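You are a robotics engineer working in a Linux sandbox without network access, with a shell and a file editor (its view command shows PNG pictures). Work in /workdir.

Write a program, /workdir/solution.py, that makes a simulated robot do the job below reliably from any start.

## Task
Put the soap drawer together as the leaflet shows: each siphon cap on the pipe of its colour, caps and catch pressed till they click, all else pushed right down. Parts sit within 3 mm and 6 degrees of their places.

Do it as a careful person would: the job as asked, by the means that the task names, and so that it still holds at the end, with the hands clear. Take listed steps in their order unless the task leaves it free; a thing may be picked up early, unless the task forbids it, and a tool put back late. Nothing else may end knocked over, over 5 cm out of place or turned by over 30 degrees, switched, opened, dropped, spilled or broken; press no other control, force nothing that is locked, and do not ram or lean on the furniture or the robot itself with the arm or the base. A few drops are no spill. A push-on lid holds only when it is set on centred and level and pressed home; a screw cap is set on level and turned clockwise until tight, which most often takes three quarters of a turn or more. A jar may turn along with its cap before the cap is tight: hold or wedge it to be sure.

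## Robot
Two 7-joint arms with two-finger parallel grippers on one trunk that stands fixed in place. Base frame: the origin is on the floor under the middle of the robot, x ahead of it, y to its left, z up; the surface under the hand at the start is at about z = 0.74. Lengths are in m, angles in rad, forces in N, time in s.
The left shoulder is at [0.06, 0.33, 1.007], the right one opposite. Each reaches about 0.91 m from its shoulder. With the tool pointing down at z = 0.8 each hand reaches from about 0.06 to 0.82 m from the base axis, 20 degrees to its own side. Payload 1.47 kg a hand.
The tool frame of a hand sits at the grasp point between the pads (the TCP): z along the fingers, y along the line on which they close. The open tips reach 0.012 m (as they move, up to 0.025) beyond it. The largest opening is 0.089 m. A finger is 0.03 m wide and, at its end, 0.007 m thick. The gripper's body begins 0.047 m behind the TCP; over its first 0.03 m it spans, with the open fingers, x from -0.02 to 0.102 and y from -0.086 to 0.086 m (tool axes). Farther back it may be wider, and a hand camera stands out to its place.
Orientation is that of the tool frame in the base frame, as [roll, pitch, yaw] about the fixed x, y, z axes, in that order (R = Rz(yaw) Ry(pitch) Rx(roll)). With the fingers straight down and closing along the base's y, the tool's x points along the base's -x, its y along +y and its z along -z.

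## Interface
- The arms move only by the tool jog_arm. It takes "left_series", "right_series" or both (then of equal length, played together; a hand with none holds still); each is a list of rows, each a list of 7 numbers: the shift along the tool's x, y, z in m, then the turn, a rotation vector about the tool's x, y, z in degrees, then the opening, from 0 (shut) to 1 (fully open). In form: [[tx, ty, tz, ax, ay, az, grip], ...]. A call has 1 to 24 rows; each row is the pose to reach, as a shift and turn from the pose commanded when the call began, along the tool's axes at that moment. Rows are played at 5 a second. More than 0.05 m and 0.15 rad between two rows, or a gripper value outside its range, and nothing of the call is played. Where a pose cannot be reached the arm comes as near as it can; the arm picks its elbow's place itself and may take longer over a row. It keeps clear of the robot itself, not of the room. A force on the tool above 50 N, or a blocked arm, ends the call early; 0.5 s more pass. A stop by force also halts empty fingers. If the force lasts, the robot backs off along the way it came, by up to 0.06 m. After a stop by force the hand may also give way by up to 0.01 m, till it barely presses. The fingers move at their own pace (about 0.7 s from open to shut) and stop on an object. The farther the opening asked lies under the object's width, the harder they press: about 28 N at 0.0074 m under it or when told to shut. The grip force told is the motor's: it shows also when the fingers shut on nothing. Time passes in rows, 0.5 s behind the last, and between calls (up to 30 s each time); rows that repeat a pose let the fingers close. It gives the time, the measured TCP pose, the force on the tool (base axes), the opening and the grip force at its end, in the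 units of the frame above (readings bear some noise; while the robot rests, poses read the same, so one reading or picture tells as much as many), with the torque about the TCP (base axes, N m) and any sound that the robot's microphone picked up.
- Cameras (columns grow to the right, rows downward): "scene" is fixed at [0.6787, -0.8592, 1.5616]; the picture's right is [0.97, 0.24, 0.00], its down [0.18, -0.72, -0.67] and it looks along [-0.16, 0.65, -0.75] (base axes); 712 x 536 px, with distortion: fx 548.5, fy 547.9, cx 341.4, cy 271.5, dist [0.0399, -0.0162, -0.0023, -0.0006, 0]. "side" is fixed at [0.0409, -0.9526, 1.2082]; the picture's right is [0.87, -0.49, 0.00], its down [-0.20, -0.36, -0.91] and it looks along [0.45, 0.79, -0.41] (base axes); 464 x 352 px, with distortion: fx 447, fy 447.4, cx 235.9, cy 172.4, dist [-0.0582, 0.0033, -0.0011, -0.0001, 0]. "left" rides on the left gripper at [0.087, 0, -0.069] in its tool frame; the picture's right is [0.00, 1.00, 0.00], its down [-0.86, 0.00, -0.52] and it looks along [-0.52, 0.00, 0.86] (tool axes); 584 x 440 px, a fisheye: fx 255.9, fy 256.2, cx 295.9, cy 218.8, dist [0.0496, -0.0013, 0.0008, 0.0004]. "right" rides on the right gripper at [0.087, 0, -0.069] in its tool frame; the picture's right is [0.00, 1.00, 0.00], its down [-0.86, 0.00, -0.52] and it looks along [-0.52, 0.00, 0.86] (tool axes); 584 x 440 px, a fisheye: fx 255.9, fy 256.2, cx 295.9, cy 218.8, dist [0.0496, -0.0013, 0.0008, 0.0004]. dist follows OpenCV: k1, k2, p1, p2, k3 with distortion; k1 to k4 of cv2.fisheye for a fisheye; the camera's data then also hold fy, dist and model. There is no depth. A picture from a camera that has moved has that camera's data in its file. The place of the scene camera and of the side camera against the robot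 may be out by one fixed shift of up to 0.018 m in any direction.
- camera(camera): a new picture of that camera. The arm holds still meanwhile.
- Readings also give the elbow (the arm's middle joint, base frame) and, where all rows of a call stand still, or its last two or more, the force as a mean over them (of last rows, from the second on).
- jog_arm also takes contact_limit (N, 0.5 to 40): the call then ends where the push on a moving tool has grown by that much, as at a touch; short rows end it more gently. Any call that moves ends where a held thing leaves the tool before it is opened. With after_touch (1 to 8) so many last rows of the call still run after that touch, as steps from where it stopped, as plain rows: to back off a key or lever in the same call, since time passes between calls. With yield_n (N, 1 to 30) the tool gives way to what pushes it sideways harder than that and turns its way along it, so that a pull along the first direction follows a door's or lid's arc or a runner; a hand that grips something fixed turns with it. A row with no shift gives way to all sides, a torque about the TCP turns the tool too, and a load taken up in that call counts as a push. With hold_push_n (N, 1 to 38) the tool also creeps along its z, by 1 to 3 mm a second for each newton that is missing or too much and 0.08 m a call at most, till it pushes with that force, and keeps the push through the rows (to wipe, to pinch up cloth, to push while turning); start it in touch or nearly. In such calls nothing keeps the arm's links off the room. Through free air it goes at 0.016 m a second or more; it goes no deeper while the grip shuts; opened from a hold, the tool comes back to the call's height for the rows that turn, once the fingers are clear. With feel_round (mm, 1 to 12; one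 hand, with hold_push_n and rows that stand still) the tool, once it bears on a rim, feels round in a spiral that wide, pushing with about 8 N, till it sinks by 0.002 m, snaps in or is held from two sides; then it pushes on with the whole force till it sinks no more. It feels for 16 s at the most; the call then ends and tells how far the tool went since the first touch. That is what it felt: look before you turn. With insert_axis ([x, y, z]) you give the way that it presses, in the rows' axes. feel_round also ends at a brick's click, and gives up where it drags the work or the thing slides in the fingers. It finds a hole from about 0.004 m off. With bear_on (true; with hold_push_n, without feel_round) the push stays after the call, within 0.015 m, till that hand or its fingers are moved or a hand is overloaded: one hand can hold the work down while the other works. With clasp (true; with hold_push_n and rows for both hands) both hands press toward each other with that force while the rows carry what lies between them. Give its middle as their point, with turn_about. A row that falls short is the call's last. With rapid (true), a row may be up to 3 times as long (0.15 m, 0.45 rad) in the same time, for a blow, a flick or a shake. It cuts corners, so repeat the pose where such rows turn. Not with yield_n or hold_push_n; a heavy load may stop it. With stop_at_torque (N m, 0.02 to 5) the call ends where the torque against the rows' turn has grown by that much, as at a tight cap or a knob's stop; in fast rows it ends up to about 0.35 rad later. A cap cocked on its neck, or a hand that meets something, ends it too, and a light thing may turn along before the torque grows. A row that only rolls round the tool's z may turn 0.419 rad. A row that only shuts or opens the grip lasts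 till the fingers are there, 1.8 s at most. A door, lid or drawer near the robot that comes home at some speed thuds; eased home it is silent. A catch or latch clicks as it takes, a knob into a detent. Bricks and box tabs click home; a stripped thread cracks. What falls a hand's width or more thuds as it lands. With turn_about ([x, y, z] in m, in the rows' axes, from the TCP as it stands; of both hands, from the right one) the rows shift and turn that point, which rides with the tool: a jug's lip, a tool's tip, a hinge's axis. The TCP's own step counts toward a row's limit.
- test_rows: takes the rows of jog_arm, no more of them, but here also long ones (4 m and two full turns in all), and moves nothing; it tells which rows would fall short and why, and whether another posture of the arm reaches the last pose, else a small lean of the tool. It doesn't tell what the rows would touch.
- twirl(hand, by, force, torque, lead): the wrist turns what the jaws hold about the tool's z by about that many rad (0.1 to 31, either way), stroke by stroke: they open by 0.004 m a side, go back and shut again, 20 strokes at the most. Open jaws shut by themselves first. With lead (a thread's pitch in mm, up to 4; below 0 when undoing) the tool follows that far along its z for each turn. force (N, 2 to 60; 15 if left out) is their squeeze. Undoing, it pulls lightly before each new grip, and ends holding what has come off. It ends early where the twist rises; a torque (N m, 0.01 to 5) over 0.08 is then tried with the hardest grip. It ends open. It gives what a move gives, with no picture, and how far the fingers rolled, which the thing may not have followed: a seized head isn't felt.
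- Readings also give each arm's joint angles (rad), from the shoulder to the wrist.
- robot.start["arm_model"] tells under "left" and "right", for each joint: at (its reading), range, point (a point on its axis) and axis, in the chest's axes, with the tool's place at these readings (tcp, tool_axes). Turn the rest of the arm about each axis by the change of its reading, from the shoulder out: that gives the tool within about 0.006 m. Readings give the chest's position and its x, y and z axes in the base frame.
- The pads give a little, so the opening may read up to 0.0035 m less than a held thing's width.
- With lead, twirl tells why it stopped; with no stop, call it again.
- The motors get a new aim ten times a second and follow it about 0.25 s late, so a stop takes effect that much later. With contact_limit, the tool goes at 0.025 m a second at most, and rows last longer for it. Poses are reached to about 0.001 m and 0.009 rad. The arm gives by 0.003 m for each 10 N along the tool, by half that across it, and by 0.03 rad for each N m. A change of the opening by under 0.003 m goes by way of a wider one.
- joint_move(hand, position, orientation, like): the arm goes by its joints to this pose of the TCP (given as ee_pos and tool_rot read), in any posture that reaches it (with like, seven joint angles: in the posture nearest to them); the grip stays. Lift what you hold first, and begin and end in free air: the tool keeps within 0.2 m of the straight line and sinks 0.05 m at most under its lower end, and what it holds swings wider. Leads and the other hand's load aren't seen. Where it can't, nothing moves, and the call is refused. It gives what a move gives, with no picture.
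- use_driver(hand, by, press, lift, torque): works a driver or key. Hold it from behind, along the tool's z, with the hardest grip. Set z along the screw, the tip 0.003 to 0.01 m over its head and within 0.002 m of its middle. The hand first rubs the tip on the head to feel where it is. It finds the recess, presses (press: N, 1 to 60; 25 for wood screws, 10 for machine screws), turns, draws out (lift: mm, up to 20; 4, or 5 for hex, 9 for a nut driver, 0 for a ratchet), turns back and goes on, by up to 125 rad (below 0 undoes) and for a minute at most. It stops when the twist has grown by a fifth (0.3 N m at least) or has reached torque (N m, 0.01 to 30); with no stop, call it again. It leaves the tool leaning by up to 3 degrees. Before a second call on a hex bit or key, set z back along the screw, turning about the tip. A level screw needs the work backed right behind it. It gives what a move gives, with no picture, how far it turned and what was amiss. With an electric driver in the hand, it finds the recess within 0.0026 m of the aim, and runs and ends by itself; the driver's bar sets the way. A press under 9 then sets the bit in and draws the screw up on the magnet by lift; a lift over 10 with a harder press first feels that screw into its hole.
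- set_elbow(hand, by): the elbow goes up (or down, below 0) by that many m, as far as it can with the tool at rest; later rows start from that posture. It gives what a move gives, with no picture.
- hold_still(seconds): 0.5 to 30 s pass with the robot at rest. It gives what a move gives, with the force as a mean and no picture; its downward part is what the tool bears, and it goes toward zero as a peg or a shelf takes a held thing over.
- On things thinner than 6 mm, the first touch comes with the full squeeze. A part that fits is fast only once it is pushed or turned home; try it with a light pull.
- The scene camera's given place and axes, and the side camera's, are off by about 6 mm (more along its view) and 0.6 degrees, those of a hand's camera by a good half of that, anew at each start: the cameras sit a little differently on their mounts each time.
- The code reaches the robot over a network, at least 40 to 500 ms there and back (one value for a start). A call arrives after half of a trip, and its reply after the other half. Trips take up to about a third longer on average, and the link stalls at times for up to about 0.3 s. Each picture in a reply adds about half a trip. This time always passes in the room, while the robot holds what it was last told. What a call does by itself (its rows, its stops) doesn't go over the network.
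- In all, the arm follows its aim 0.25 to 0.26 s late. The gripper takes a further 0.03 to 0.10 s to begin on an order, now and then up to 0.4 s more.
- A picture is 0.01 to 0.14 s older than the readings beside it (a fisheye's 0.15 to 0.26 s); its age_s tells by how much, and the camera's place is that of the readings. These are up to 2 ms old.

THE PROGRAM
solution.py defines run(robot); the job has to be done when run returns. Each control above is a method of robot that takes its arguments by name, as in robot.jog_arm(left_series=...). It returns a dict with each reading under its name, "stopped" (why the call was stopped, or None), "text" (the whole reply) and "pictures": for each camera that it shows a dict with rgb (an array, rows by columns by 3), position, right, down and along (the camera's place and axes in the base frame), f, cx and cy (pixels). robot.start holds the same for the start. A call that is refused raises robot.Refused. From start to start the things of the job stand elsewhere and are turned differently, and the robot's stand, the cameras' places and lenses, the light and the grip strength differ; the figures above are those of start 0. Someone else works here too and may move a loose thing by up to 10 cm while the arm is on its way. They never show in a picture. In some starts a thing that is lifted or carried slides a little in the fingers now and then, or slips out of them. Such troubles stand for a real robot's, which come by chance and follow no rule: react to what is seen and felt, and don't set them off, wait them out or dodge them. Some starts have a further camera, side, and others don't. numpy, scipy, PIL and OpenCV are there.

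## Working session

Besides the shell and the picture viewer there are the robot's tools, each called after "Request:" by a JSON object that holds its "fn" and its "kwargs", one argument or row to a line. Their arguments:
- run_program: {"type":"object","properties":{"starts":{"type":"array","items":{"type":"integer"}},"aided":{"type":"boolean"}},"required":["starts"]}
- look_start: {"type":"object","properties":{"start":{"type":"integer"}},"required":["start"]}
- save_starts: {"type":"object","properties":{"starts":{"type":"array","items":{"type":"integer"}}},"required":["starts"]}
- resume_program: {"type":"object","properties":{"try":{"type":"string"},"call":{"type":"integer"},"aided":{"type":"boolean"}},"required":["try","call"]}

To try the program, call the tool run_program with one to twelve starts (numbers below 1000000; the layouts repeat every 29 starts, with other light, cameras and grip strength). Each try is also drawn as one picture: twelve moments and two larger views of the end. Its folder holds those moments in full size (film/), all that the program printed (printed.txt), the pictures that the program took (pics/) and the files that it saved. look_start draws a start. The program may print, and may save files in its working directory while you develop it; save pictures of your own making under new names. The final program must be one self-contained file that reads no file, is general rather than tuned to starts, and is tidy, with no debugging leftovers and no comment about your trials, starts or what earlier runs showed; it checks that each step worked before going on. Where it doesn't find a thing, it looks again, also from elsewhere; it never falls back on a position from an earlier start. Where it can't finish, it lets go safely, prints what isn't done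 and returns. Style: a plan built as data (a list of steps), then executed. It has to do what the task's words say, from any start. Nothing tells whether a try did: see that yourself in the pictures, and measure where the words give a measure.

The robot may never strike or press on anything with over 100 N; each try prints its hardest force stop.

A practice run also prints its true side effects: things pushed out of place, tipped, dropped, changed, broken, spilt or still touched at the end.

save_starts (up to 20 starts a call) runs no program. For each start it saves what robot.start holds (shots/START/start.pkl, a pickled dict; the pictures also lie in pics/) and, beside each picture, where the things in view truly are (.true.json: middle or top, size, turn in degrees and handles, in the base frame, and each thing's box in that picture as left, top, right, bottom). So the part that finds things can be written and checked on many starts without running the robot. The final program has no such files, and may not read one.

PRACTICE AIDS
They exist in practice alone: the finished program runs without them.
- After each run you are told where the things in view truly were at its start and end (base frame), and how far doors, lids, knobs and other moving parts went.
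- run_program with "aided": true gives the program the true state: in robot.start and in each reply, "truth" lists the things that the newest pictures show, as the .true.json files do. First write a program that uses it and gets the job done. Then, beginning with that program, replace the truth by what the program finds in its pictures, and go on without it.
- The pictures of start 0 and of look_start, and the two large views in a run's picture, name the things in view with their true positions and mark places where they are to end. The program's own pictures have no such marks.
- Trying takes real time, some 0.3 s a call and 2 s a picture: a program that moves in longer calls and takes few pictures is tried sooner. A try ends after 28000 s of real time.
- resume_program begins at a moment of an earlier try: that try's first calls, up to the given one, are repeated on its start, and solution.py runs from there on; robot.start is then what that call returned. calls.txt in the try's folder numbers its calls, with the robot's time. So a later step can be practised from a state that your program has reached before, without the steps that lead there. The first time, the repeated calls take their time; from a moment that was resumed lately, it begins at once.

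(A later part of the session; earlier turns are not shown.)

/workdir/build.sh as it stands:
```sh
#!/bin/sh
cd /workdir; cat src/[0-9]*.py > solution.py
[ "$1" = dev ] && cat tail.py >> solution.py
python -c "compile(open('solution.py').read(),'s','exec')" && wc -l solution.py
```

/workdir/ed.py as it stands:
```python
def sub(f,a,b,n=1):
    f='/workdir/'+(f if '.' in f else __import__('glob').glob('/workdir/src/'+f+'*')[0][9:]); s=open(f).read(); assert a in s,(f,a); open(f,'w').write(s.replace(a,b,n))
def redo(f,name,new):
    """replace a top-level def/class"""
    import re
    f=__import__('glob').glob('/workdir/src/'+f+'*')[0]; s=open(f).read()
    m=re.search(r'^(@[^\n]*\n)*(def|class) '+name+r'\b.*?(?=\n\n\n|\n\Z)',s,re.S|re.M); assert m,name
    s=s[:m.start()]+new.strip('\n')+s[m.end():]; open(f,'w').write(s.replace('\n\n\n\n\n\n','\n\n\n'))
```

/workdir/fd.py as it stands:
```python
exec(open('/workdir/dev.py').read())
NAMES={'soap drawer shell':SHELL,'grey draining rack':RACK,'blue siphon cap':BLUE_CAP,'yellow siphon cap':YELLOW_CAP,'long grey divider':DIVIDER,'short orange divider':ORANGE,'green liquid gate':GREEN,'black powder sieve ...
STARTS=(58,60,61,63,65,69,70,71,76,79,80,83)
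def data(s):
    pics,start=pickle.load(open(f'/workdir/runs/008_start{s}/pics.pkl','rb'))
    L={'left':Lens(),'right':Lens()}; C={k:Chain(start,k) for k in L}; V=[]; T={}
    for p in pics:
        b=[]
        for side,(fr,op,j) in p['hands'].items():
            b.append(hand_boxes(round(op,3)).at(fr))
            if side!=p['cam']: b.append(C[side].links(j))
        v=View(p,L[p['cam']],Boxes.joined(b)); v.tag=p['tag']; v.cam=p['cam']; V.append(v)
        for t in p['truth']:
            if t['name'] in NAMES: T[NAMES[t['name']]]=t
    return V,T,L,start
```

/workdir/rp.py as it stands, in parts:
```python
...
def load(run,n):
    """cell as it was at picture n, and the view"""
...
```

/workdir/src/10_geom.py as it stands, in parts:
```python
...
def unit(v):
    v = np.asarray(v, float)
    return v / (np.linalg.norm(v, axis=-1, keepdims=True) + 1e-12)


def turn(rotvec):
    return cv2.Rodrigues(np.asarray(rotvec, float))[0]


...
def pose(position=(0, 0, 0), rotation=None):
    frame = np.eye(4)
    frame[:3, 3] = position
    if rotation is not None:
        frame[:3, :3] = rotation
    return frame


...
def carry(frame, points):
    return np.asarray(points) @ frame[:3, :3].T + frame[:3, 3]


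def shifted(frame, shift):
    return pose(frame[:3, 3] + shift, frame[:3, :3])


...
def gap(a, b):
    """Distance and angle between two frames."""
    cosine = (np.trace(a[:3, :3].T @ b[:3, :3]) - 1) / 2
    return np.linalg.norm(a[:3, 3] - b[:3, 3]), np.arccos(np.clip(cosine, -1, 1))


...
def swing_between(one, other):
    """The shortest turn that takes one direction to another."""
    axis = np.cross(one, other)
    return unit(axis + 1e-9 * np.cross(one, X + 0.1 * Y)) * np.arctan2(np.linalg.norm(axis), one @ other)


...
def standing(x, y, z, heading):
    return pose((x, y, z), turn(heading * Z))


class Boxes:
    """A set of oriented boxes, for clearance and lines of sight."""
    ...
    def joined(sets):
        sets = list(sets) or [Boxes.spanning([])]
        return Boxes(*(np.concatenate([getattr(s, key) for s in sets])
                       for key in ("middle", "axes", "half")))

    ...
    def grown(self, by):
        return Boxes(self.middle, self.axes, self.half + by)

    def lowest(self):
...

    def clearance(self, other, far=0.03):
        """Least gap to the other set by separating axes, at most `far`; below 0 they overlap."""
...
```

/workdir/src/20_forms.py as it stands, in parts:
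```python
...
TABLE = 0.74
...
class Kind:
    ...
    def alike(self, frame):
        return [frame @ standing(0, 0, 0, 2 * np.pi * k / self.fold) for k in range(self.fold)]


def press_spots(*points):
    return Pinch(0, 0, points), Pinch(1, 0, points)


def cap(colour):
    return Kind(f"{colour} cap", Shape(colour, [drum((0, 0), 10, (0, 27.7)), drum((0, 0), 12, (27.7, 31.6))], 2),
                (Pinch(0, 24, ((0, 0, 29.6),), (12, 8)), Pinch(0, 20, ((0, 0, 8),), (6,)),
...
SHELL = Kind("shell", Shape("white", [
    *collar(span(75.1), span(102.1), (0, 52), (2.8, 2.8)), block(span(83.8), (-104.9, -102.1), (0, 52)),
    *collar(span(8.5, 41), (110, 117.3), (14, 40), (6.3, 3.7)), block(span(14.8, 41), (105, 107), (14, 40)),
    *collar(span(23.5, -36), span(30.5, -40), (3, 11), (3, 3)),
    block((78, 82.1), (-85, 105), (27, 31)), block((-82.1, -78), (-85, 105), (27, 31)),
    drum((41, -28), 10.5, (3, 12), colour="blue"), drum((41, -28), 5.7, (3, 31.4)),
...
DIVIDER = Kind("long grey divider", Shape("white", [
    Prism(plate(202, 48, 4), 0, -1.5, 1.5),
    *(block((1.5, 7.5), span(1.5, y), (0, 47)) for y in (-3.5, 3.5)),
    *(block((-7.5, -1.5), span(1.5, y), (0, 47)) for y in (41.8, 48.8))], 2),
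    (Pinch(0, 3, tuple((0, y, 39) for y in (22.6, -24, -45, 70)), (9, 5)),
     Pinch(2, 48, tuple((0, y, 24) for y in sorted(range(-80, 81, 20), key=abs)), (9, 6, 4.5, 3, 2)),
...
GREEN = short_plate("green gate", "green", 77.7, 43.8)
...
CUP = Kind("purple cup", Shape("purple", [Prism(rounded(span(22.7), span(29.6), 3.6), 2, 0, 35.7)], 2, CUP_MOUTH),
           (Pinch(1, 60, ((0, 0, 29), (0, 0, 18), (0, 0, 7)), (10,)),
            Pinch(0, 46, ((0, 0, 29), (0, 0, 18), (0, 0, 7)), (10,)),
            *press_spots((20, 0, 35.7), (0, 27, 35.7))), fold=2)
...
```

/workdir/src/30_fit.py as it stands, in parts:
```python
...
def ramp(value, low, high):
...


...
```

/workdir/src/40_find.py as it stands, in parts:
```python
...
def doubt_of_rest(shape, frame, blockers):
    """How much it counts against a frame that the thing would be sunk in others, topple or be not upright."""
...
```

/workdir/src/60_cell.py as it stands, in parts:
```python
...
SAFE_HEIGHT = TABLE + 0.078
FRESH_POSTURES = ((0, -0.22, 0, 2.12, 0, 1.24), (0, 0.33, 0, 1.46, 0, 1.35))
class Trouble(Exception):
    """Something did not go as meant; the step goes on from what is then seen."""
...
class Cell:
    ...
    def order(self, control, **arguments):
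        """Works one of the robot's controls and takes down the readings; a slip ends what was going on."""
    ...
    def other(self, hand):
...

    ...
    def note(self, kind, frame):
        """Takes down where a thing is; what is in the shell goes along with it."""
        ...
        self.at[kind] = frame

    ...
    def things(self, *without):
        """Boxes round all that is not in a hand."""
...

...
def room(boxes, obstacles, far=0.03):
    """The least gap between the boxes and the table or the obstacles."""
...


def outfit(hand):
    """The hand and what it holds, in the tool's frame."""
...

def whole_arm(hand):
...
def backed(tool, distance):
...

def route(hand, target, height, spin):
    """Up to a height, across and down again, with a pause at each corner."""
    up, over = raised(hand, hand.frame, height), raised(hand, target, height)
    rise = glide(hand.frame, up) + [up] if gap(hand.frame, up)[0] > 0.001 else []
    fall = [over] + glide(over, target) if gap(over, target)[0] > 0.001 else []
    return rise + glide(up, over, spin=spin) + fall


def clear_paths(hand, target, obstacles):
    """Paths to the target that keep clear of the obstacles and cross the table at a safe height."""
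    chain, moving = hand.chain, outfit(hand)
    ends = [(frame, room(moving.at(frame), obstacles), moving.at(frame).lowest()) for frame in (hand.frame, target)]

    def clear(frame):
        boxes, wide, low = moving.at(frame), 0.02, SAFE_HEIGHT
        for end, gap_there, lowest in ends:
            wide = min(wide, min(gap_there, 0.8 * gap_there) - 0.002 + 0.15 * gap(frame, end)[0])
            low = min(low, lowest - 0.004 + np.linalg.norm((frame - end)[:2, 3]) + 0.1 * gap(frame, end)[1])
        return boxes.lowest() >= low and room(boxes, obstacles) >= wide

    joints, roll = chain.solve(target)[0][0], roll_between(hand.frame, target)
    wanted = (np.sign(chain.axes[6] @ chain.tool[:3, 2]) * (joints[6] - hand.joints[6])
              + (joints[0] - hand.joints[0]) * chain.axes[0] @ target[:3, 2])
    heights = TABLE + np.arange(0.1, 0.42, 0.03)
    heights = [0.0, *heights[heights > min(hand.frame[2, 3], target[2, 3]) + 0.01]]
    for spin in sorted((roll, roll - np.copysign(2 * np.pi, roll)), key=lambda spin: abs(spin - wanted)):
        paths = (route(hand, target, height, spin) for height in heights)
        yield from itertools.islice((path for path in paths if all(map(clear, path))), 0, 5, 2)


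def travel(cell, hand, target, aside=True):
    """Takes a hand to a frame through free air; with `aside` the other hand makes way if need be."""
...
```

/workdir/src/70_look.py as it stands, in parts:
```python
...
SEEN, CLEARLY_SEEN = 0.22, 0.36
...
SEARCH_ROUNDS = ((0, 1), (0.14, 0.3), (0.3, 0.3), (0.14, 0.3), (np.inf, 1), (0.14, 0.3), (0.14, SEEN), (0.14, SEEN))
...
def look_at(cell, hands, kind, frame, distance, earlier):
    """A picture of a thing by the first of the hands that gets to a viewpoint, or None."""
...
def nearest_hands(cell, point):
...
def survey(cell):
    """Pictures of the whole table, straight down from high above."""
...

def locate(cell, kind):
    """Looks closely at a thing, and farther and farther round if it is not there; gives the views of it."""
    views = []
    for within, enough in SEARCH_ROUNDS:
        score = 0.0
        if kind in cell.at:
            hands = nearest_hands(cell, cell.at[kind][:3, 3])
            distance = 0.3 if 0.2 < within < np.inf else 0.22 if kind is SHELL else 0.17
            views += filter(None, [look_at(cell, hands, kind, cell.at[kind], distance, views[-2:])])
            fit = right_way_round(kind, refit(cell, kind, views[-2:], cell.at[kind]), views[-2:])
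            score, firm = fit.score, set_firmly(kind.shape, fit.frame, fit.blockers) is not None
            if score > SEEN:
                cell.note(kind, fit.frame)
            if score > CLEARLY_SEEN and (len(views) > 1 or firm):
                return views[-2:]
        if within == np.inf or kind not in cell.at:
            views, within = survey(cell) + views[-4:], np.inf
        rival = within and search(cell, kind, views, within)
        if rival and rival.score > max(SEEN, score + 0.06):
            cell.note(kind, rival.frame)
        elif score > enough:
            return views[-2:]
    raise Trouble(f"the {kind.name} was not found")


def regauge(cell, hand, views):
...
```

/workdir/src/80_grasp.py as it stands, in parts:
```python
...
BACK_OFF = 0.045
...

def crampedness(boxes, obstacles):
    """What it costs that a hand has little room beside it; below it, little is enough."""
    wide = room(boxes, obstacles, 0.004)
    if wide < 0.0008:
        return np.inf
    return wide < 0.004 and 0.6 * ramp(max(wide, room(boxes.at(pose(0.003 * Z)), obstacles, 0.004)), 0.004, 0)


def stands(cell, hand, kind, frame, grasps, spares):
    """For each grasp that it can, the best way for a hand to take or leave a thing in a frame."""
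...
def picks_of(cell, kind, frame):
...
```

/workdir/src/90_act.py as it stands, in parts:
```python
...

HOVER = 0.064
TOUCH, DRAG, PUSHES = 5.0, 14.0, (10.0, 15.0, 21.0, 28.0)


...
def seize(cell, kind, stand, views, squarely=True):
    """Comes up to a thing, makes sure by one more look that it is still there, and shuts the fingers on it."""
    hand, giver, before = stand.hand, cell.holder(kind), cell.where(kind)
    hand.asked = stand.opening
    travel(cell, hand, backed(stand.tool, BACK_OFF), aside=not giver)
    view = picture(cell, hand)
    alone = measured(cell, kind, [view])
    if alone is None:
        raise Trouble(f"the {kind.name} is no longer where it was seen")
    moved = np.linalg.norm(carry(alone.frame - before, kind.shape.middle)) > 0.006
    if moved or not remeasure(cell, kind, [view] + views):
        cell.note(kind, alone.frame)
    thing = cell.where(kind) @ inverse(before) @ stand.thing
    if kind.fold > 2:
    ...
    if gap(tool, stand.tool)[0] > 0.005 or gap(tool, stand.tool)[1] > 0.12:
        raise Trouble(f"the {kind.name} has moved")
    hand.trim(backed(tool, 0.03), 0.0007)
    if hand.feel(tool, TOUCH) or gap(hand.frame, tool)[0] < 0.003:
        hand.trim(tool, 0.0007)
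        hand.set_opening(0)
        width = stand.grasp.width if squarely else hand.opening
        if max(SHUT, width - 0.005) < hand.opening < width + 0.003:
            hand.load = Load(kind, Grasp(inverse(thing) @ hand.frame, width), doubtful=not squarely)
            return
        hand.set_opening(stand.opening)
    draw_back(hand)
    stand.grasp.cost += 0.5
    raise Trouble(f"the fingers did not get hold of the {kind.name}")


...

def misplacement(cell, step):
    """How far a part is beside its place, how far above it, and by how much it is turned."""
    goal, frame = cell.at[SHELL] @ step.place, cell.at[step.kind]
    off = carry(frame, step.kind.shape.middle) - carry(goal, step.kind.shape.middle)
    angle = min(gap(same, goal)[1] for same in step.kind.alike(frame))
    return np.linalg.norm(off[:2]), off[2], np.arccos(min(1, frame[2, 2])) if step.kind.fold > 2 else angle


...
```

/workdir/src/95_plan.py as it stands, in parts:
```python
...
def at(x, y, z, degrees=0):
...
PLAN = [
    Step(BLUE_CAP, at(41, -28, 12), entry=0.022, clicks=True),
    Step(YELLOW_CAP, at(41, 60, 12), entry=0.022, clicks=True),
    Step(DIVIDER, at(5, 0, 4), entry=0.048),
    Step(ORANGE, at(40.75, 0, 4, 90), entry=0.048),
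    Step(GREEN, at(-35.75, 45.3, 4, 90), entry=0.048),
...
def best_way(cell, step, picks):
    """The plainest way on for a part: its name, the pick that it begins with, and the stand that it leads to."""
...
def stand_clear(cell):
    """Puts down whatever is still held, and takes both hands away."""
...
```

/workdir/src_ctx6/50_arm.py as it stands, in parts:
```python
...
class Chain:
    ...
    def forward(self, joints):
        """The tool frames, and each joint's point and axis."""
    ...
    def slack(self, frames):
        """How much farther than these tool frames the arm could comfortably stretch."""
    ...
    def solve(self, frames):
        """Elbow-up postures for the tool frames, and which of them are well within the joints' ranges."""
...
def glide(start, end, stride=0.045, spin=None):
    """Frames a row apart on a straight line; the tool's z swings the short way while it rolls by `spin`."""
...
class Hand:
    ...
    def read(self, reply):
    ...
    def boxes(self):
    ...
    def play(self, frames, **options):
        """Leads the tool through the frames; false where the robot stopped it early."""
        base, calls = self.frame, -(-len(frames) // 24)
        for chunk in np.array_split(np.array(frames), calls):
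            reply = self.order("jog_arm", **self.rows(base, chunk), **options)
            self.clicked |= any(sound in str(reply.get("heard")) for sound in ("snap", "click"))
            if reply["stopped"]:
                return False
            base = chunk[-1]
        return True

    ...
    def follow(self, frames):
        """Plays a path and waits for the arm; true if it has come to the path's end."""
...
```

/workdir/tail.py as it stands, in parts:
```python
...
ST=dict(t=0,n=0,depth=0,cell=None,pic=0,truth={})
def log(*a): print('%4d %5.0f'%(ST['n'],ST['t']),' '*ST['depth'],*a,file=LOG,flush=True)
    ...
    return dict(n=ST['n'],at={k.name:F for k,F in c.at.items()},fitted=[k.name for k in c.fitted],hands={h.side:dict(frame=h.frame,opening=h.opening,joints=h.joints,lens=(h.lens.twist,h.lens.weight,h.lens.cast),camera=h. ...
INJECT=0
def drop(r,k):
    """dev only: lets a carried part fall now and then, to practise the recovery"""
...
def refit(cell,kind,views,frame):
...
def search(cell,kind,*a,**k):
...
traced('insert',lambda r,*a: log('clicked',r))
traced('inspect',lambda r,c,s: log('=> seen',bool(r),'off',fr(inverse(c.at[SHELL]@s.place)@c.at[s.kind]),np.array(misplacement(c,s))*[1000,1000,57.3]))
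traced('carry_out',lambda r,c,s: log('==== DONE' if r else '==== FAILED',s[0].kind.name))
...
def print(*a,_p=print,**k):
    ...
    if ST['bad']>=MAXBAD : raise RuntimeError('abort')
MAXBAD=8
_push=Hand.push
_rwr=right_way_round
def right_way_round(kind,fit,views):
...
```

View /workdir/v/a.png

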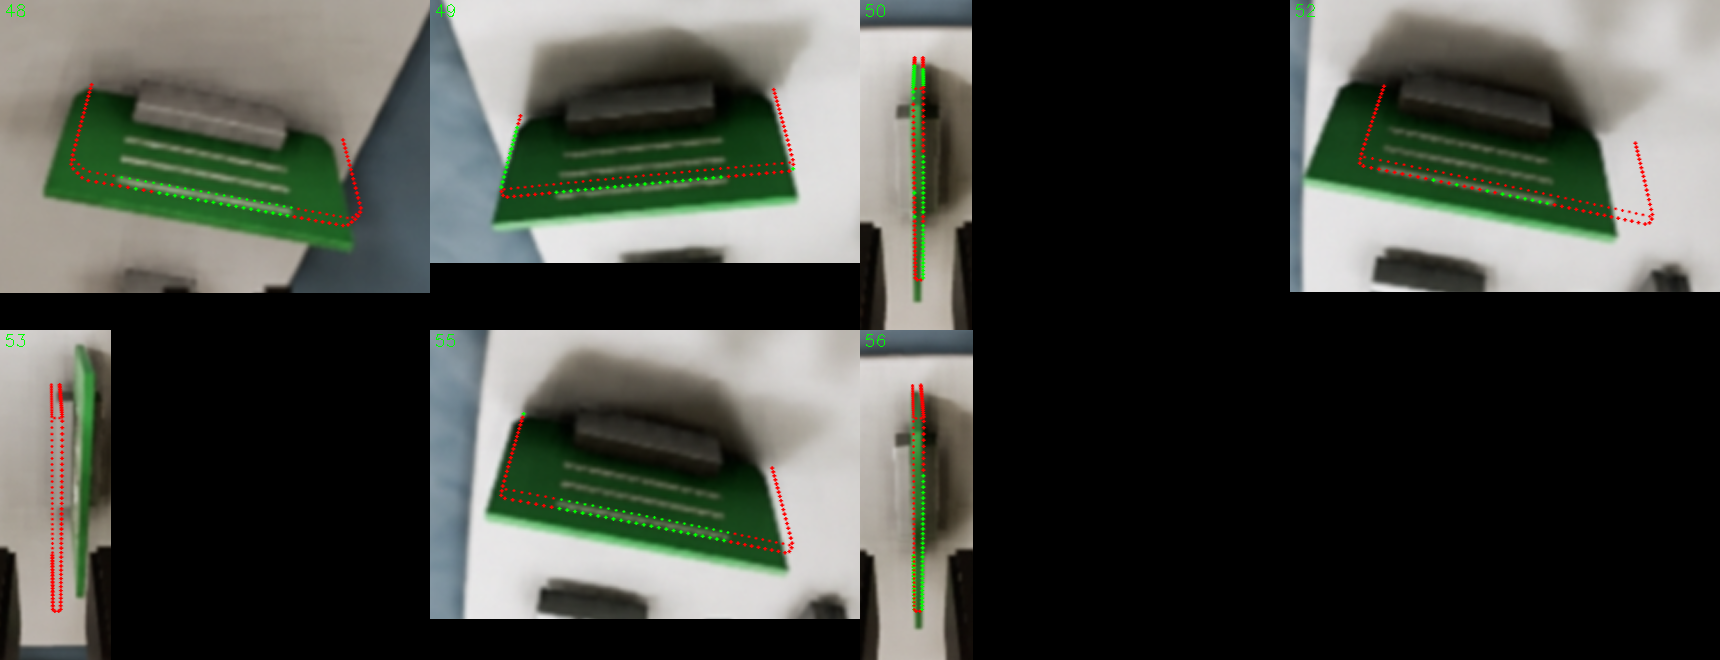

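```bash
cd /workdir && cp -r src src_ctx8 && cat > e8.py <<'E'
from ed import *
redo('70','locate','''
def locate(cell, kind):
    """Looks closely at a thing till a fresh search finds nothing better, each time farther round; gives the views."""
    views = []
    for within, enough in SEARCH_ROUNDS:
        score = 0.0
        if kind in cell.at:
            hands = nearest_hands(cell, cell.at[kind][:3, 3])
            distance = 0.3 if 0.2 < within < np.inf else 0.22 if kind is SHELL else 0.17
            views += filter(None, [look_at(cell, hands, kind, cell.at[kind], distance, views[-2:])])
            fit = right_way_round(kind, refit(cell, kind, views[-2:], cell.at[kind]), views[-2:])
            if (score := fit.score) > SEEN:
                cell.note(kind, fit.frame)
            if score > CLEARLY_SEEN and kind is SHELL:
                return views[-2:]
        if within == np.inf or kind not in cell.at:
            views, within = survey(cell) + views[-4:], np.inf
        if rival := within and search(cell, kind, views, within):
            rival = max(rival, refit(cell, kind, views[-2:], rival.frame), key=lambda fit: fit.score)
        if rival and rival.score > max(SEEN, score + 0.06):
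            cell.note(kind, rival.frame)
        elif score > enough:
            return views[-2:]
    raise Trouble(f"the {kind.name} was not found")
''')
redo('80','crampedness','''
def crampedness(boxes, obstacles):
    """What it costs that a hand has little room beside it; below it, little is enough."""
    wide = room(boxes, obstacles, 0.004)
    if wide < -0.0005 or boxes.lowest() < TABLE + 0.0008:
        return np.inf
    beside = wide if wide >= 0.004 else max(wide, room(boxes.at(pose(0.003 * Z)), obstacles, 0.004))
    return 0.6 * (ramp(beside, 0.004, 0) + ramp(min(wide, boxes.clearance(obstacles, 0.0015)), 0.0015, -0.0005))
''')
sub('80','''    return 0.6 * (ramp(beside, 0.004, 0) + ramp(min(wide, boxes.clearance(obstacles, 0.0015)), 0.0015, -0.0005))''','''    return 0.6 * (ramp(beside, 0.004, 0) + ramp(wide, 0.0012, -0.0005))''')
redo('60','raised','''
def raised(hand, frame, height, slant=0.0):
    """The frame lifted to at least that height, and drawn in by the slant or as the arm's reach calls for."""
    rise = max(0.0, height - frame[2, 3])
    lifted = shifted(frame, rise * Z)
    short = min(0.0, hand.chain.slack(frame)) - hand.chain.slack(lifted)
    return shifted(lifted, unit((hand.chain.shoulder - frame[:3, 3]) * [1, 1, 0]) * max(slant * rise, 1.2 * short))
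''')
sub('60','''def route(hand, target, height, spin):''','''def route(hand, target, height, slant, spin):''')
sub('60','''raised(hand, hand.frame, height), raised(hand, target, height)''','''raised(hand, hand.frame, height, slant), raised(hand, target, height, slant)''')
sub('60','''    def clear(frame):
        boxes''','''    def clear(frame, widening):
        boxes''')
sub('60','''- 0.002 + 0.15 * gap(frame, end)[0])''','''- 0.002 + widening * gap(frame, end)[0])''')
sub('60','''    for spin in sorted((roll, roll - np.copysign(2 * np.pi, roll)), key=lambda spin: abs(spin - wanted)):
        paths = (route(hand, target, height, spin) for height in heights)
        yield from itertools.islice((path for path in paths if all(map(clear, path))), 0, 5, 2)''','''    spins = sorted((roll, roll - np.copysign(2 * np.pi, roll)), key=lambda spin: abs(spin - wanted))
    for spin, (slant, widening) in itertools.product(spins, ((0, 0.15), (0.35, 0.1), (0, 0.01))):
        paths = (route(hand, target, height, slant, spin) for height in heights)
        clear_ones = (path for path in paths if all(clear(frame, widening) for frame in path))
        yield from itertools.islice(clear_ones, 0, 1 if slant or widening < 0.1 else 5, 2)''')
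redo('60','unwind','''
def swing_toward(cell, hand, posture):
    """Moves an arm by its joints to a posture or, if the robot finds no way, part of the way; gives the share."""
    for share in (1.0, 0.6, 0.35, 0.2):
        like = hand.joints + share * (posture - hand.joints)
        frame = hand.chain.forward(like[None])[0][0]
        if outfit(hand).at(frame).lowest() > SAFE_HEIGHT + 0.05:
            with contextlib.suppress(cell.robot.Refused):
                cell.order("joint_move", hand=hand.side, position=frame[:3, 3].tolist(), like=like.tolist(),
                           orientation=Rotation.from_matrix(frame[:3, :3]).as_euler("xyz").tolist())
                return share
    return 0.0


def unwind(cell, hand, target):
    """Brings an arm into a fresh posture, high above its own side of the table, with the wrist set for the target."""
    postures = np.c_[FRESH_POSTURES, np.full(2, hand.chain.solve(target)[0][0, 6].clip(-2.8, 2.8))]
    hand.follow(glide(hand.frame, raised(hand, hand.frame, TABLE + 0.3)))
    upright = turn(swing_between(hand.frame[:3, 2], -Z)) @ hand.frame[:3, :3]
    hand.follow(glide(hand.frame, pose(hand.chain.forward(postures)[0][:, :3, 3].mean(0), upright)))
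    with contextlib.suppress(cell.robot.Refused):
        cell.order("set_elbow", hand=hand.side, by=0.3)
    for posture in postures:
        for _ in range(4):
            if not 0 < swing_toward(cell, hand, posture) < 1:
                break
''')
sub('50','''            if reply["stopped"]:
                return False''','''            if "left the tool" in str(reply["stopped"]):
                return self.play(frames, **options)
            if reply["stopped"]:
                return False''')
sub('50','''        """Leads the tool through the frames; false where the robot stopped it early."""''','''        """Leads the tool through the frames; false where it was stopped, other than for a slip already known."""''')
sub('90','''    hand.asked = stand.opening
    travel(cell, hand, backed(stand.tool, BACK_OFF), aside=not giver)''','''    hand.asked = stand.opening
    stand.grasp.cost += DISTRUST
    travel(cell, hand, backed(stand.tool, BACK_OFF), aside=not giver)''')
sub('90','''doubtful=not squarely)
            return
''','''doubtful=not squarely)
            stand.grasp.cost -= DISTRUST
            return
''')
sub('90','''    stand.grasp.cost += 0.5
''','')
sub('90','''HOVER = 0.064
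''','''HOVER = 0.064
DISTRUST = 0.4  # added to the cost of a grasp each time that it fails
''')
E
python e8.py && cat > q15.py <<'E'
exec(open('/workdir/rp.py').read())
for run,K,sets in (('019_start175',GREEN,((48,49),(52,55))),('019_start177',CUP,((91,92),(95,96),(99,100),(106,107)))):
  for ns in sets:
    L=[load(run,n) for n in ns]; c=L[-1][0]; V=[v for _,v in L]; t=time.time(); T=c.truth[K]['centre']
    inc=refit(c,K,V,c.at[K]); f=search(c,K,V,0.14); g=refit(c,K,V,f.frame)
    print(run,ns,*['%.2f %s'%(x.score,np.round(1000*(carry(x.frame,K.shape.middle)-T))) for x in (inc,f,g)],'%.0fs'%(time.time()-t))
c,v=load('019_start193',29); K=DIVIDER
name,pick,st=best_way(c,PLAN[2],picks_of(c,K,c.at[K])); h=pick.hand; h.asked=pick.opening
print(len(list(clear_paths(h,backed(pick.tool,BACK_OFF),Boxes.joined([c.things(), whole_arm(c.other(h)).grown(0.005)])))))
E
python q15.py
```

```text
019_start175 (48, 49) 0.58 [ -0.  -0. -11.] 0.67 [ 1. -0.  0.] 0.82 [-0. -0. -0.] 1s
019_start175 (52, 55) 0.61 [-8.  0. -8.] 0.78 [-1.  0.  0.] 0.78 [-1.  0.  0.] 1s
019_start177 (91, 92) 0.44 [-0.  4.  5.] 0.65 [ 0. -0. -0.] 0.70 [ 1. -1. -0.] 1s
019_start177 (95, 96) 0.54 [ 0. -0. -2.] 0.43 [ 1. -0. -0.] 0.53 [ 1.  0. -0.] 2s
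019_start177 (99, 100) 0.57 [-1.  1. -1.] 0.45 [ 1.  0. -0.] 0.57 [-0. -0. -0.] 2s
019_start177 (106, 107) 0.44 [ 1. -1.  4.] 0.53 [ 1. -1. -0.] 0.61 [ 1. -0. -0.] 2s
3
```

```bash
cd /workdir && cat > e8.py <<'E'
from ed import *
redo('70','locate','''
def locate(cell, kind):
    """Looks closely at a thing till a fresh search finds nothing better, each time farther round; gives the views."""
    def belief(fit):
        return fit.score * (1 - doubt_of_rest(kind.shape, fit.frame, fit.blockers)) if fit else 0.0

    views = []
    for within, enough in SEARCH_ROUNDS:
        fit = None
        if kind in cell.at:
            hands = nearest_hands(cell, cell.at[kind][:3, 3])
            distance = 0.3 if 0.2 < within < np.inf else 0.22 if kind is SHELL else 0.17
            views += filter(None, [look_at(cell, hands, kind, cell.at[kind], distance, views[-2:])])
            fit = right_way_round(kind, refit(cell, kind, views[-2:], cell.at[kind]), views[-2:])
            if fit.score > SEEN:
                cell.note(kind, fit.frame)
            if fit.score > CLEARLY_SEEN and kind is SHELL:
                return views[-2:]
        if within == np.inf or kind not in cell.at:
            views, within = survey(cell) + views[-4:], np.inf
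        found = within and search(cell, kind, views, within)
        rival = found and max(found, refit(cell, kind, views[-2:], found.frame), key=belief)
        if belief(rival) > max(SEEN, belief(fit) + 0.05):
            cell.note(kind, rival.frame)
        elif fit and fit.score > enough:
            return views[-2:]
    raise Trouble(f"the {kind.name} was not found")
''')
E
python e8.py; sed -i 's/(x.score,np.round/(x.score*(1-doubt_of_rest(K.shape,x.frame,x.blockers)),np.round/' q15.py; python q15.py; grep -n "doubt_of_rest" src/*
```

```text
019_start175 (48, 49) 0.29 [ -0.  -0. -11.] 0.67 [ 1. -0.  0.] 0.82 [-0. -0. -0.] 1s
019_start175 (52, 55) 0.39 [-8.  0. -8.] 0.78 [-1.  0.  0.] 0.78 [-1.  0.  0.] 2s
019_start177 (91, 92) 0.40 [-0.  4.  5.] 0.65 [ 0. -0. -0.] 0.70 [ 1. -1. -0.] 1s
019_start177 (95, 96) 0.27 [ 0. -0. -2.] 0.43 [ 1. -0. -0.] 0.53 [ 1.  0. -0.] 2s
019_start177 (99, 100) 0.28 [-1.  1. -1.] 0.45 [ 1.  0. -0.] 0.57 [-0. -0. -0.] 2s
019_start177 (106, 107) 0.41 [ 1. -1.  4.] 0.53 [ 1. -1. -0.] 0.61 [ 1. -0. -0.] 2s
3
src/40_find.py:207:def doubt_of_rest(shape, frame, blockers):
src/40_find.py:225:        fit.score *= 1 - max(doubt_of_rest(shape, fit.frame, blockers), 0.5 * ramp(astray, 0.004, 0.008))
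src/70_look.py:134:        return fit.score * (1 - doubt_of_rest(kind.shape, fit.frame, fit.blockers)) if fit else 0.0
```

```bash
cd /workdir && cat > e8.py <<'E'
from ed import *
sub('20','''        return [frame @ standing(0, 0, 0, 2 * np.pi * k / self.fold) for k in range(self.fold)]
''','''        return [frame @ standing(0, 0, 0, 2 * np.pi * k / self.fold) for k in range(self.fold)]

    def difference(self, frame, goal):
        """How far the thing in a frame is beside a goal, how far above it, and by how much it is turned."""
        off, angle = carry(frame - goal, self.shape.middle), min(gap(same, goal)[1] for same in self.alike(frame))
        if self.fold > 2:
            angle = np.linalg.norm(swing_between(frame[:3, 2], goal[:3, 2]))
        return np.linalg.norm(off[:2]), off[2], angle
''')
redo('90','misplacement','''
def misplacement(cell, step):
    return step.kind.difference(cell.at[step.kind], cell.at[SHELL] @ step.place)
''')
sub('70','''        if belief(rival) > max(SEEN, belief(fit) + 0.05):
            cell.note(kind, rival.frame)
        elif fit and fit.score > enough:
            return views[-2:]
''','''        agreed = fit and rival and (np.abs(kind.difference(fit.frame, rival.frame)) < (0.003, 0.003, 0.12)).all()
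        if not agreed and belief(rival) > max(SEEN, belief(fit) + 0.05):
            cell.note(kind, rival.frame)
        elif fit and fit.score > enough:
            return views[-2:]
''')
E
python e8.py; for x in "178 290 312" "188 312 335" "198 314 345" "200 210 240" "177 275 300"; do set -- $x; echo "-- $x"; awk -v a=$2 -v b=$3 '$1>=a && $1<=b' runs/019_start$1/log.txt | grep -v -E "shell|TROUBLE|regroup|feel|PRINT|~" | cut -c1-150 | head -14; done
```

```text
-- 178 290 312
 291   511    opening 0.0 -> 2.9 F [-0.1 -0.2  0.4]
 292   513   insert green gate [r w3 o17 t0 c0.00]
 296   516     unwind right
 304   528   inspect green gate
 311   538    refit green gate r57,r58 0.63  d [0.1 0.7 0.3] 0.6deg err [-1.  1.  0.]
 311   538   => seen True off [0.2 1.1 0.1] r[ 0.5  0.3 -0.3] [1.   0.07 0.63]
 311   538  ==== DONE green gate
 311   538  carry_out
 311   538   locate black sieve
-- 188 312 335
 314   554    opening 0.0 -> 3.6 F [-0.1 -0.7 -0.7]
 319   561   locate black sieve
 322   565    refit black sieve r57 0.51  d [ 1.7 -3.5 -4. ] 0.6deg err [-0. -1.  0.]
 322   565   seize black sieve [r w5 o21 t12 c0.09] True
 325   569    refit black sieve r58 0.48  d [-0.1 -0.3  0. ] 1.3deg err [-0. -1.  0.]
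 325   569    refit black sieve r58,r57 0.51  d [-1.2 -0.  -0. ] 0.5deg err [-1. -1.  0.]
 330   576    opening 0.0 -> 4.0 F [-0.2  0.5  0.2]
 331   578   insert black sieve [r w5 o19 t12 c0.33]
-- 198 314 345
 321   635   locate purple cup
 326   644    refit purple cup r59 0.05  d [0.  0.3 0. ] 13.8deg err [-32.  45.   4.]
 330   653    refit purple cup r59,r60 0.08  d [ 9.1 -1.4 -1.2] 21.3deg err [-22.  42.   3.]
 330   653    search purple cup ('0.55', '[ 639.6 -168.2  740. ] r[ 0.  -0.  99.9]') [0.639, -0.168, 0.758]
 334   665    refit purple cup r60,r61 0.61  d [ 0.2  0.5 -0.1] 0.5deg err [ 1.  0. -0.]
 334   665   seize purple cup [r w60 o76 t0 c0.00] True
 337   670    refit purple cup r62 0.72  d [-0.9  0.3  0.1] 0.4deg err [-0.  1. -0.]
 337   670    refit purple cup r62,r60,r61 0.65  d [-0.4  0.2  0. ] 0.1deg err [ 0.  1. -0.]
 343   679    opening 0.0 -> 59.7 F [-0.2 -0.1  0.8]
 344   682   insert purple cup [r w60 o74 t0 c0.00]
-- 200 210 240
 212   355    opening 0.0 -> 2.7 F [ 0.  -0.1  0.6]
 215   359     unwind right
 223   372   locate orange divider
 226   376    refit orange divider l45 0.78  d [-0.9 -0.3  2.9] 0.6deg err [-0.  1. -1.]
 229   381    refit orange divider l45,l46 0.78  d [0.6 0.  0.8] 1.3deg err [ 1.  1. -0.]
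 229   381   seize orange divider [r w3 o19 t12 c0.23] True
 234   392    refit orange divider r47 0.84  d [-0.9 -1.7  0. ] 0.9deg err [-0. -1. -0.]
 234   392    refit orange divider r47,l45,l46 0.80  d [-0.1  0.1 -0.1] 0.5deg err [ 1.  1. -0.]
 240   399    opening 0.0 -> 2.8 F [ 0.2  0.1 -0.5]
-- 177 275 300
 275   419   insert orange divider [l w3 o10 t24 c0.53]
 282   430   locate orange divider
 285   434    refit orange divider l55 0.00  d [0. 0. 0.] 0.0deg err [  71. -225.   36.]
 291   445    refit orange divider l55,l56 0.00  d [0. 0. 0.] 0.0deg err [  71. -225.   36.]
 291   445    search orange divider ('0.07', '[568.1 208.5 740. ] r[  -0.    -0.  -174.3]') [0.574, 0.335, 0.741]
 294   448    refit orange divider l56,l57 0.00  d [0. 0. 0.] 0.0deg err [  71. -225.   36.]
 294   448    search orange divider ('0.57', '[597.6 338.2 741.4] r[ 124.2    6.5 -124.2]') [0.574, 0.335, 0.741]
 297   456    refit orange divider l57,l58 0.71  d [0.3 0.1 0. ] 0.4deg err [0. 1. 0.]
 297   456   seize orange divider [l w68 o84 t0 c1.12] True
 300   462    refit orange divider l59 0.67  d [-1.2 -0.2  0. ] 0.2deg err [-1.  1.  0.]
 300   462    refit orange divider l59,l57,l58 0.70  d [-0.4 -0.1 -0. ] 0.1deg err [-0.  1.  0.]
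```

```bash
cd /workdir && python - <<'E'
s=open('tail.py').read()
s=s.replace("INJECT=0\n","INJECT=0.3\n")
s=s.replace("MAXBAD=8\n","""MAXBAD=6
_co=carry_out
def carry_out(c,steps):
    ST['bad']=0
    try: return _co(c,steps) or True
    except RuntimeError: log('ABORT STEP',steps[0].kind.name); ST['bad']=0; ST['aborts']=ST.get('aborts',0)+1
    stand_clear(c); return ST['aborts']<3
""")
open('tail.py','w').write(s)
E
./build.sh dev
```

```text
2276 solution.py
```

Request:
{"fn": "run_program", "kwargs": {
  "starts": [203,205,208,209,211,219,221,222],
  "aided": true
}}

```text
start 203: the program ran to its end; ended at 1727 s after 853 calls; force stops 0; side effects: sd front on the floor; picture: runs/023_start203/film.png
truly, at the start (base frame, m): soap drawer shell middle [0.521, -0.061, 0.766], turned -93.0 degrees; long grey divider middle [0.733, -0.011, 0.748], turned 106.0 degrees; short orange divider middle [0.49, 0.17, 0.772], turned -90.0 degrees; green liquid gate middle [0.57, 0.17, 0.77], turned -90.0 degrees; purple gel cup middle [0.628, -0.33, 0.758], turned -33.0 degrees; black powder sieve middle [0.753, -0.379, 0.76], turned 128.0 degrees; teal softener cover middle [0.491, -0.367, 0.754], turned -104.0 degrees; white front panel middle [0.456, -0.552, 0.774], turned 74.0 degrees; blue siphon cap middle [0.448, -0.196, 0.756], turned 66.0 degrees; yellow siphon cap middle [0.556, -0.209, 0.756], turned 147.0 degrees; red release catch middle [0.738, 0.138, 0.754], turned 62.0 degrees; grey draining rack middle [0.575, 0.135, 0.752], turned -90.0 degrees
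truly, at the end (base frame, m): soap drawer shell middle [0.52, -0.06, 0.766], turned -92.0 degrees; long grey divider middle [0.512, -0.065, 0.768], turned -92.0 degrees; short orange divider middle [0.51, -0.101, 0.768], turned -93.0 degrees; green liquid gate middle [0.559, -0.027, 0.766], turned 87.0 degrees; purple gel cup middle [0.473, -0.022, 0.762], turned 88.0 degrees; black powder sieve middle [0.586, -0.028, 0.764], turned -93.0 degrees; teal softener cover middle [0.46, -0.099, 0.794], turned -92.0 degrees; white front panel middle [0.418, -0.273, 0.012], turned -54.0 degrees; blue siphon cap middle [0.482, -0.1, 0.768], turned 85.0 degrees; yellow siphon cap middle [0.57, -0.104, 0.768], turned 156.0 degrees; red release catch middle [0.623, -0.106, 0.779], turned 88.0 degrees

start 205: the program ran to its end; ended at 1243 s after 735 calls; force stops 0; side effects: none; picture: runs/023_start205/film.png
truly, at the start (base frame, m): soap drawer shell middle [0.659, 0.026, 0.766], turned 98.0 degrees; long grey divider middle [0.871, 0.325, 0.747], turned 91.0 degrees; short orange divider middle [0.565, 0.292, 0.772], turned -94.0 degrees; green liquid gate middle [0.645, 0.287, 0.77], turned -94.0 degrees; purple gel cup middle [0.515, -0.132, 0.758], turned 129.0 degrees; black powder sieve middle [0.764, -0.139, 0.76], turned -137.0 degrees; teal softener cover middle [0.658, -0.361, 0.754], turned -100.0 degrees; white front panel middle [0.576, -0.227, 0.774], turned 178.0 degrees; blue siphon cap middle [0.59, -0.137, 0.756], turned -2.0 degrees; yellow siphon cap middle [0.681, -0.154, 0.756], turned 0.0 degrees; red release catch middle [0.719, 0.245, 0.762], turned 54.0 degrees; guest soap middle [0.55, 1.025, 0.751], turned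 -82.0 degrees
truly, at the end (base frame, m): soap drawer shell middle [0.597, 0.023, 0.766], turned 100.0 degrees; long grey divider middle [0.604, 0.029, 0.768], turned 100.0 degrees; short orange divider middle [0.598, 0.064, 0.768], turned -80.0 degrees; green liquid gate middle [0.565, -0.019, 0.766], turned -81.0 degrees; purple gel cup middle [0.65, -0.004, 0.762], turned -80.0 degrees; black powder sieve middle [0.539, -0.023, 0.764], turned -80.0 degrees; teal softener cover middle [0.649, 0.073, 0.794], turned 99.0 degrees; white front panel middle [0.714, 0.043, 0.775], turned 100.0 degrees; blue siphon cap middle [0.626, 0.07, 0.768], turned -18.0 degrees; yellow siphon cap middle [0.539, 0.055, 0.768], turned 59.0 degrees; red release catch middle [0.486, 0.046, 0.779], turned -81.0 degrees; grey draining rack middle [0.648, 0.252, 0.752], turned -94.0 degrees

start 208: the program ran to its end; ended at 1620 s after 892 calls; force stops 0; side effects: none; picture: runs/023_start208/film.png
truly, at the start (base frame, m): soap drawer shell middle [0.525, -0.007, 0.766], turned -93.0 degrees; long grey divider middle [0.687, 0.14, 0.747], turned -82.0 degrees; short orange divider middle [0.397, 0.242, 0.772], turned -69.0 degrees; green liquid gate middle [0.471, 0.27, 0.77], turned -69.0 degrees; purple gel cup middle [0.822, -0.264, 0.758], turned 86.0 degrees; black powder sieve middle [0.643, -0.235, 0.76], turned -168.0 degrees; teal softener cover middle [0.449, -0.323, 0.754], turned 111.0 degrees; white front panel middle [0.581, -0.161, 0.774], turned 7.0 degrees; blue siphon cap middle [0.392, -0.134, 0.756], turned 66.0 degrees; yellow siphon cap middle [0.554, -0.227, 0.756], turned -13.0 degrees; red release catch middle [0.71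, 0.314, 0.754], turned 3.0 degrees; grey draining rack middle [0.489, 0.24, 0.752], turned -69.0 degrees
truly, at the end (base frame, m): soap drawer shell middle [0.524, -0.001, 0.766], turned -93.0 degrees; long grey divider middle [0.516, -0.005, 0.768], turned -93.0 degrees; short orange divider middle [0.514, -0.041, 0.768], turned 87.0 degrees; green liquid gate middle [0.564, 0.033, 0.766], turned -93.0 degrees; purple gel cup middle [0.478, 0.037, 0.762], turned 87.0 degrees; black powder sieve middle [0.591, 0.031, 0.764], turned -93.0 degrees; teal softener cover middle [0.464, -0.039, 0.794], turned -93.0 degrees; white front panel middle [0.407, 0.004, 0.775], turned -93.0 degrees; blue siphon cap middle [0.486, -0.04, 0.768], turned 41.0 degrees; yellow siphon cap middle [0.574, -0.045, 0.768], turned 12.0 degrees; red release catch middle [0.628, -0.047, 0.779], turned -93.0 degrees; grey draining rack middle [0.489, 0.24, 0.752], turned -69.0 degrees

start 209: the program ran to its end; ended at 1243 s after 692 calls; force stops 0; side effects: none; picture: runs/023_start209/film.png
truly, at the start (base frame, m): soap drawer shell middle [0.54, 0.046, 0.766], turned -89.0 degrees; long grey divider middle [0.684, 0.295, 0.747], turned 83.0 degrees; short orange divider middle [0.4, 0.34, 0.772], turned -101.0 degrees; green liquid gate middle [0.479, 0.325, 0.77], turned -101.0 degrees; purple gel cup middle [0.521, -0.187, 0.758], turned -11.0 degrees; black powder sieve middle [0.64, -0.246, 0.76], turned -36.0 degrees; teal softener cover middle [0.484, -0.296, 0.754], turned 0.0 degrees; white front panel middle [0.329, -0.054, 0.774], turned -93.0 degrees; blue siphon cap middle [0.488, -0.079, 0.756], turned 7.0 degrees; yellow siphon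 cap middle [0.381, -0.074, 0.756], turned 166.0 degrees; red release catch middle [0.528, 0.238, 0.762], turned -168.0 degrees; grey draining rack middle [0.477, 0.289, 0.752], turned -101.0 degrees
truly, at the end (base frame, m): soap drawer shell middle [0.542, 0.049, 0.766], turned -88.0 degrees; long grey divider middle [0.534, 0.044, 0.768], turned -88.0 degrees; short orange divider middle [0.535, 0.008, 0.768], turned 92.0 degrees; green liquid gate middle [0.579, 0.086, 0.766], turned 92.0 degrees; purple gel cup middle [0.493, 0.083, 0.762], turned 92.0 degrees; black powder sieve middle [0.606, 0.087, 0.764], turned 92.0 degrees; teal softener cover middle [0.485, 0.007, 0.794], turned -88.0 degrees; white front panel middle [0.424, 0.045, 0.775], turned -88.0 degrees; blue siphon cap middle [0.508, 0.006, 0.768], turned -30.0 degrees; yellow siphon cap middle [0.595, 0.009, 0.768], turned -86.0 degrees; red release catch middle [0.649, 0.011, 0.779], turned 92.0 degrees; grey draining rack middle [0.477, 0.289, 0.752], turned -102.0 degrees

start 211: the program ran to its end; ended at 1114 s after 653 calls; force stops 0; side effects: none; picture: runs/023_start211/film.png
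truly, at the start (base frame, m): soap drawer shell middle [0.583, 0.0, 0.766], turned -90.0 degrees; long grey divider middle [0.41, 0.271, 0.747], turned -78.0 degrees; short orange divider middle [0.512, 0.246, 0.772], turned -95.0 degrees; green liquid gate middle [0.592, 0.24, 0.77], turned -95.0 degrees; purple gel cup middle [0.598, -0.204, 0.758], turned 29.0 degrees; black powder sieve middle [0.787, -0.359, 0.76], turned -19.0 degrees; teal softener cover middle [0.534, -0.356, 0.754], turned 3.0 degrees; white front panel middle [0.396, -0.261, 0.774], turned -86.0 degrees; blue siphon cap middle [0.431, -0.105, 0.756], turned -100.0 degrees; yellow siphon cap middle [0.452, -0.166, 0.756], turned -38.0 degrees; red release catch middle [0.742, 0.047, 0.754], turned -144.0 degrees; grey draining rack middle [0.594, 0.205, 0.752], turned -95.0 degrees
truly, at the end (base frame, m): soap drawer shell middle [0.585, -0.002, 0.766], turned -90.0 degrees; long grey divider middle [0.577, -0.007, 0.768], turned -90.0 degrees; short orange divider middle [0.577, -0.043, 0.768], turned 89.0 degrees; green liquid gate middle [0.623, 0.033, 0.766], turned 90.0 degrees; purple gel cup middle [0.537, 0.034, 0.762], turned 89.0 degrees; black powder sieve middle [0.65, 0.033, 0.764], turned 89.0 degrees; teal softener cover middle [0.526, -0.042, 0.794], turned -90.0 degrees; white front panel middle [0.467, -0.002, 0.775], turned -90.0 degrees; blue siphon cap middle [0.549, -0.043, 0.768], turned -136.0 degrees; yellow siphon cap middle [0.637, -0.044, 0.768], turned 72.0 degrees; red release catch middle [0.69, -0.044, 0.779], turned -90.0 degrees; grey draining rack middle [0.595, 0.204, 0.752], turned -95.0 degrees

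start 219: the program ran to its end; ended at 2739 s after 1137 calls; force stops 0; side effects: none; picture: runs/023_start219/film.png
truly, at the start (base frame, m): soap drawer shell middle [0.568, 0.0, 0.766], turned -97.0 degrees; long grey divider middle [0.54, 0.2, 0.752], turned 96.0 degrees; short orange divider middle [0.461, 0.33, 0.772], turned -84.0 degrees; green liquid gate middle [0.54, 0.338, 0.77], turned -84.0 degrees; purple gel cup middle [0.758, -0.022, 0.758], turned -25.0 degrees; black powder sieve middle [0.514, -0.335, 0.76], turned -71.0 degrees; teal softener cover middle [0.767, -0.265, 0.754], turned 44.0 degrees; white front panel middle [0.385, -0.227, 0.774], turned 90.0 degrees; blue siphon cap middle [0.384, -0.045, 0.756], turned 40.0 degrees; yellow siphon cap middle [0.602, -0.179, 0.756], turned 166.0 degrees; red release catch middle [0.76, 0.287, 0.754], turned 82.0 degrees; grey draining rack middle [0.549, 0.304, 0.752], turned -84.0 degrees
truly, at the end (base frame, m): soap drawer shell middle [0.575, -0.002, 0.766], turned -97.0 degrees; long grey divider middle [0.536, 0.016, 0.774], turned 141.0 degrees; short orange divider middle [0.462, 0.126, 0.741], turned 26.0 degrees; green liquid gate middle [0.617, 0.028, 0.766], turned 83.0 degrees; purple gel cup middle [0.47, -0.15, 0.758], turned -180.0 degrees; black powder sieve middle [0.644, 0.027, 0.764], turned -97.0 degrees; teal softener cover middle [0.767, -0.265, 0.754], turned 44.0 degrees; white front panel middle [0.385, -0.227, 0.774], turned 90.0 degrees; blue siphon cap middle [0.535, -0.038, 0.768], turned -80.0 degrees; yellow siphon cap middle [0.622, -0.049, 0.768], turned -172.0 degrees; red release catch middle [0.76, 0.287, 0.754], turned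 82.0 degrees; grey draining rack middle [0.549, 0.304, 0.752], turned -84.0 degrees

start 221: the program ran to its end; ended at 1623 s after 857 calls; force stops 0; side effects: none; picture: runs/023_start221/film.png
truly, at the start (base frame, m): soap drawer shell middle [0.585, -0.018, 0.766], turned -104.0 degrees; long grey divider middle [0.547, 0.157, 0.771], turned -110.0 degrees; short orange divider middle [0.543, 0.256, 0.772], turned -92.0 degrees; green liquid gate middle [0.623, 0.252, 0.77], turned -92.0 degrees; purple gel cup middle [0.779, -0.168, 0.758], turned -2.0 degrees; black powder sieve middle [0.775, -0.338, 0.76], turned -92.0 degrees; teal softener cover middle [0.611, -0.371, 0.754], turned 119.0 degrees; white front panel middle [0.464, -0.39, 0.774], turned 81.0 degrees; blue siphon cap middle [0.538, -0.173, 0.756], turned 61.0 degrees; yellow siphon cap middle [0.701, -0.161, 0.756], turned 21.0 degrees; red release catch middle [0.679, 0.243, 0.762], turned 35.0 degrees; grey draining rack middle [0.626, 0.217, 0.752], turned -92.0 degrees
truly, at the end (base frame, m): soap drawer shell middle [0.577, -0.009, 0.766], turned -100.0 degrees; long grey divider middle [0.568, -0.012, 0.768], turned -100.0 degrees; short orange divider middle [0.562, -0.047, 0.768], turned 81.0 degrees; green liquid gate middle [0.62, 0.02, 0.766], turned 80.0 degrees; purple gel cup middle [0.536, 0.034, 0.762], turned -100.0 degrees; black powder sieve middle [0.658, 0.014, 0.757], turned -98.0 degrees; teal softener cover middle [0.513, -0.039, 0.794], turned -100.0 degrees; white front panel middle [0.461, 0.011, 0.775], turned -100.0 degrees; blue siphon cap middle [0.535, -0.043, 0.768], turned -175.0 degrees; yellow siphon cap middle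 [0.622, -0.058, 0.768], turned 31.0 degrees; red release catch middle [0.675, -0.067, 0.779], turned 80.0 degrees; grey draining rack middle [0.626, 0.217, 0.752], turned -92.0 degrees

start 222: the program ran to its end; ended at 2150 s after 1351 calls; force stops 0; side effects: none; picture: runs/023_start222/film.png
truly, at the start (base frame, m): soap drawer shell middle [0.482, 0.005, 0.766], turned -172.0 degrees; long grey divider middle [0.727, 0.266, 0.747], turned 95.0 degrees; short orange divider middle [0.459, 0.278, 0.772], turned -88.0 degrees; green liquid gate middle [0.539, 0.28, 0.77], turned -88.0 degrees; purple gel cup middle [0.694, -0.066, 0.758], turned -111.0 degrees; black powder sieve middle [0.682, -0.231, 0.76], turned -150.0 degrees; teal softener cover middle [0.478, -0.348, 0.754], turned 11.0 degrees; white front panel middle [0.633, -0.149, 0.774], turned -179.0 degrees; blue siphon cap middle [0.424, -0.253, 0.756], turned 97.0 degrees; yellow siphon cap middle [0.527, -0.215, 0.756], turned -117.0 degrees; red release catch middle [0.693, -0.002, 0.754], turned -43.0 degrees; grey draining rack middle [0.545, 0.246, 0.752], turned -88.0 degrees
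truly, at the end (base frame, m): soap drawer shell middle [0.498, 0.011, 0.766], turned -175.0 degrees; long grey divider middle [0.492, 0.02, 0.768], turned -175.0 degrees; short orange divider middle [0.457, 0.016, 0.768], turned 6.0 degrees; green liquid gate middle [0.537, -0.023, 0.766], turned 5.0 degrees; purple gel cup middle [0.529, 0.062, 0.762], turned -175.0 degrees; black powder sieve middle [0.54, -0.053, 0.764], turned -177.0 degrees; teal softener cover middle [0.452, 0.065, 0.794], turned -175.0 degrees; white front panel middle [0.487, 0.129, 0.781], turned -175.0 degrees; blue siphon cap middle [0.454, 0.043, 0.768], turned 4.0 degrees; yellow siphon cap middle [0.462, -0.044, 0.768], turned -42.0 degrees; red release catch middle [0.467, -0.098, 0.779], turned 5.0 degrees; grey draining rack middle [0.554, 0.224, 0.752], turned -89.0 degrees
```

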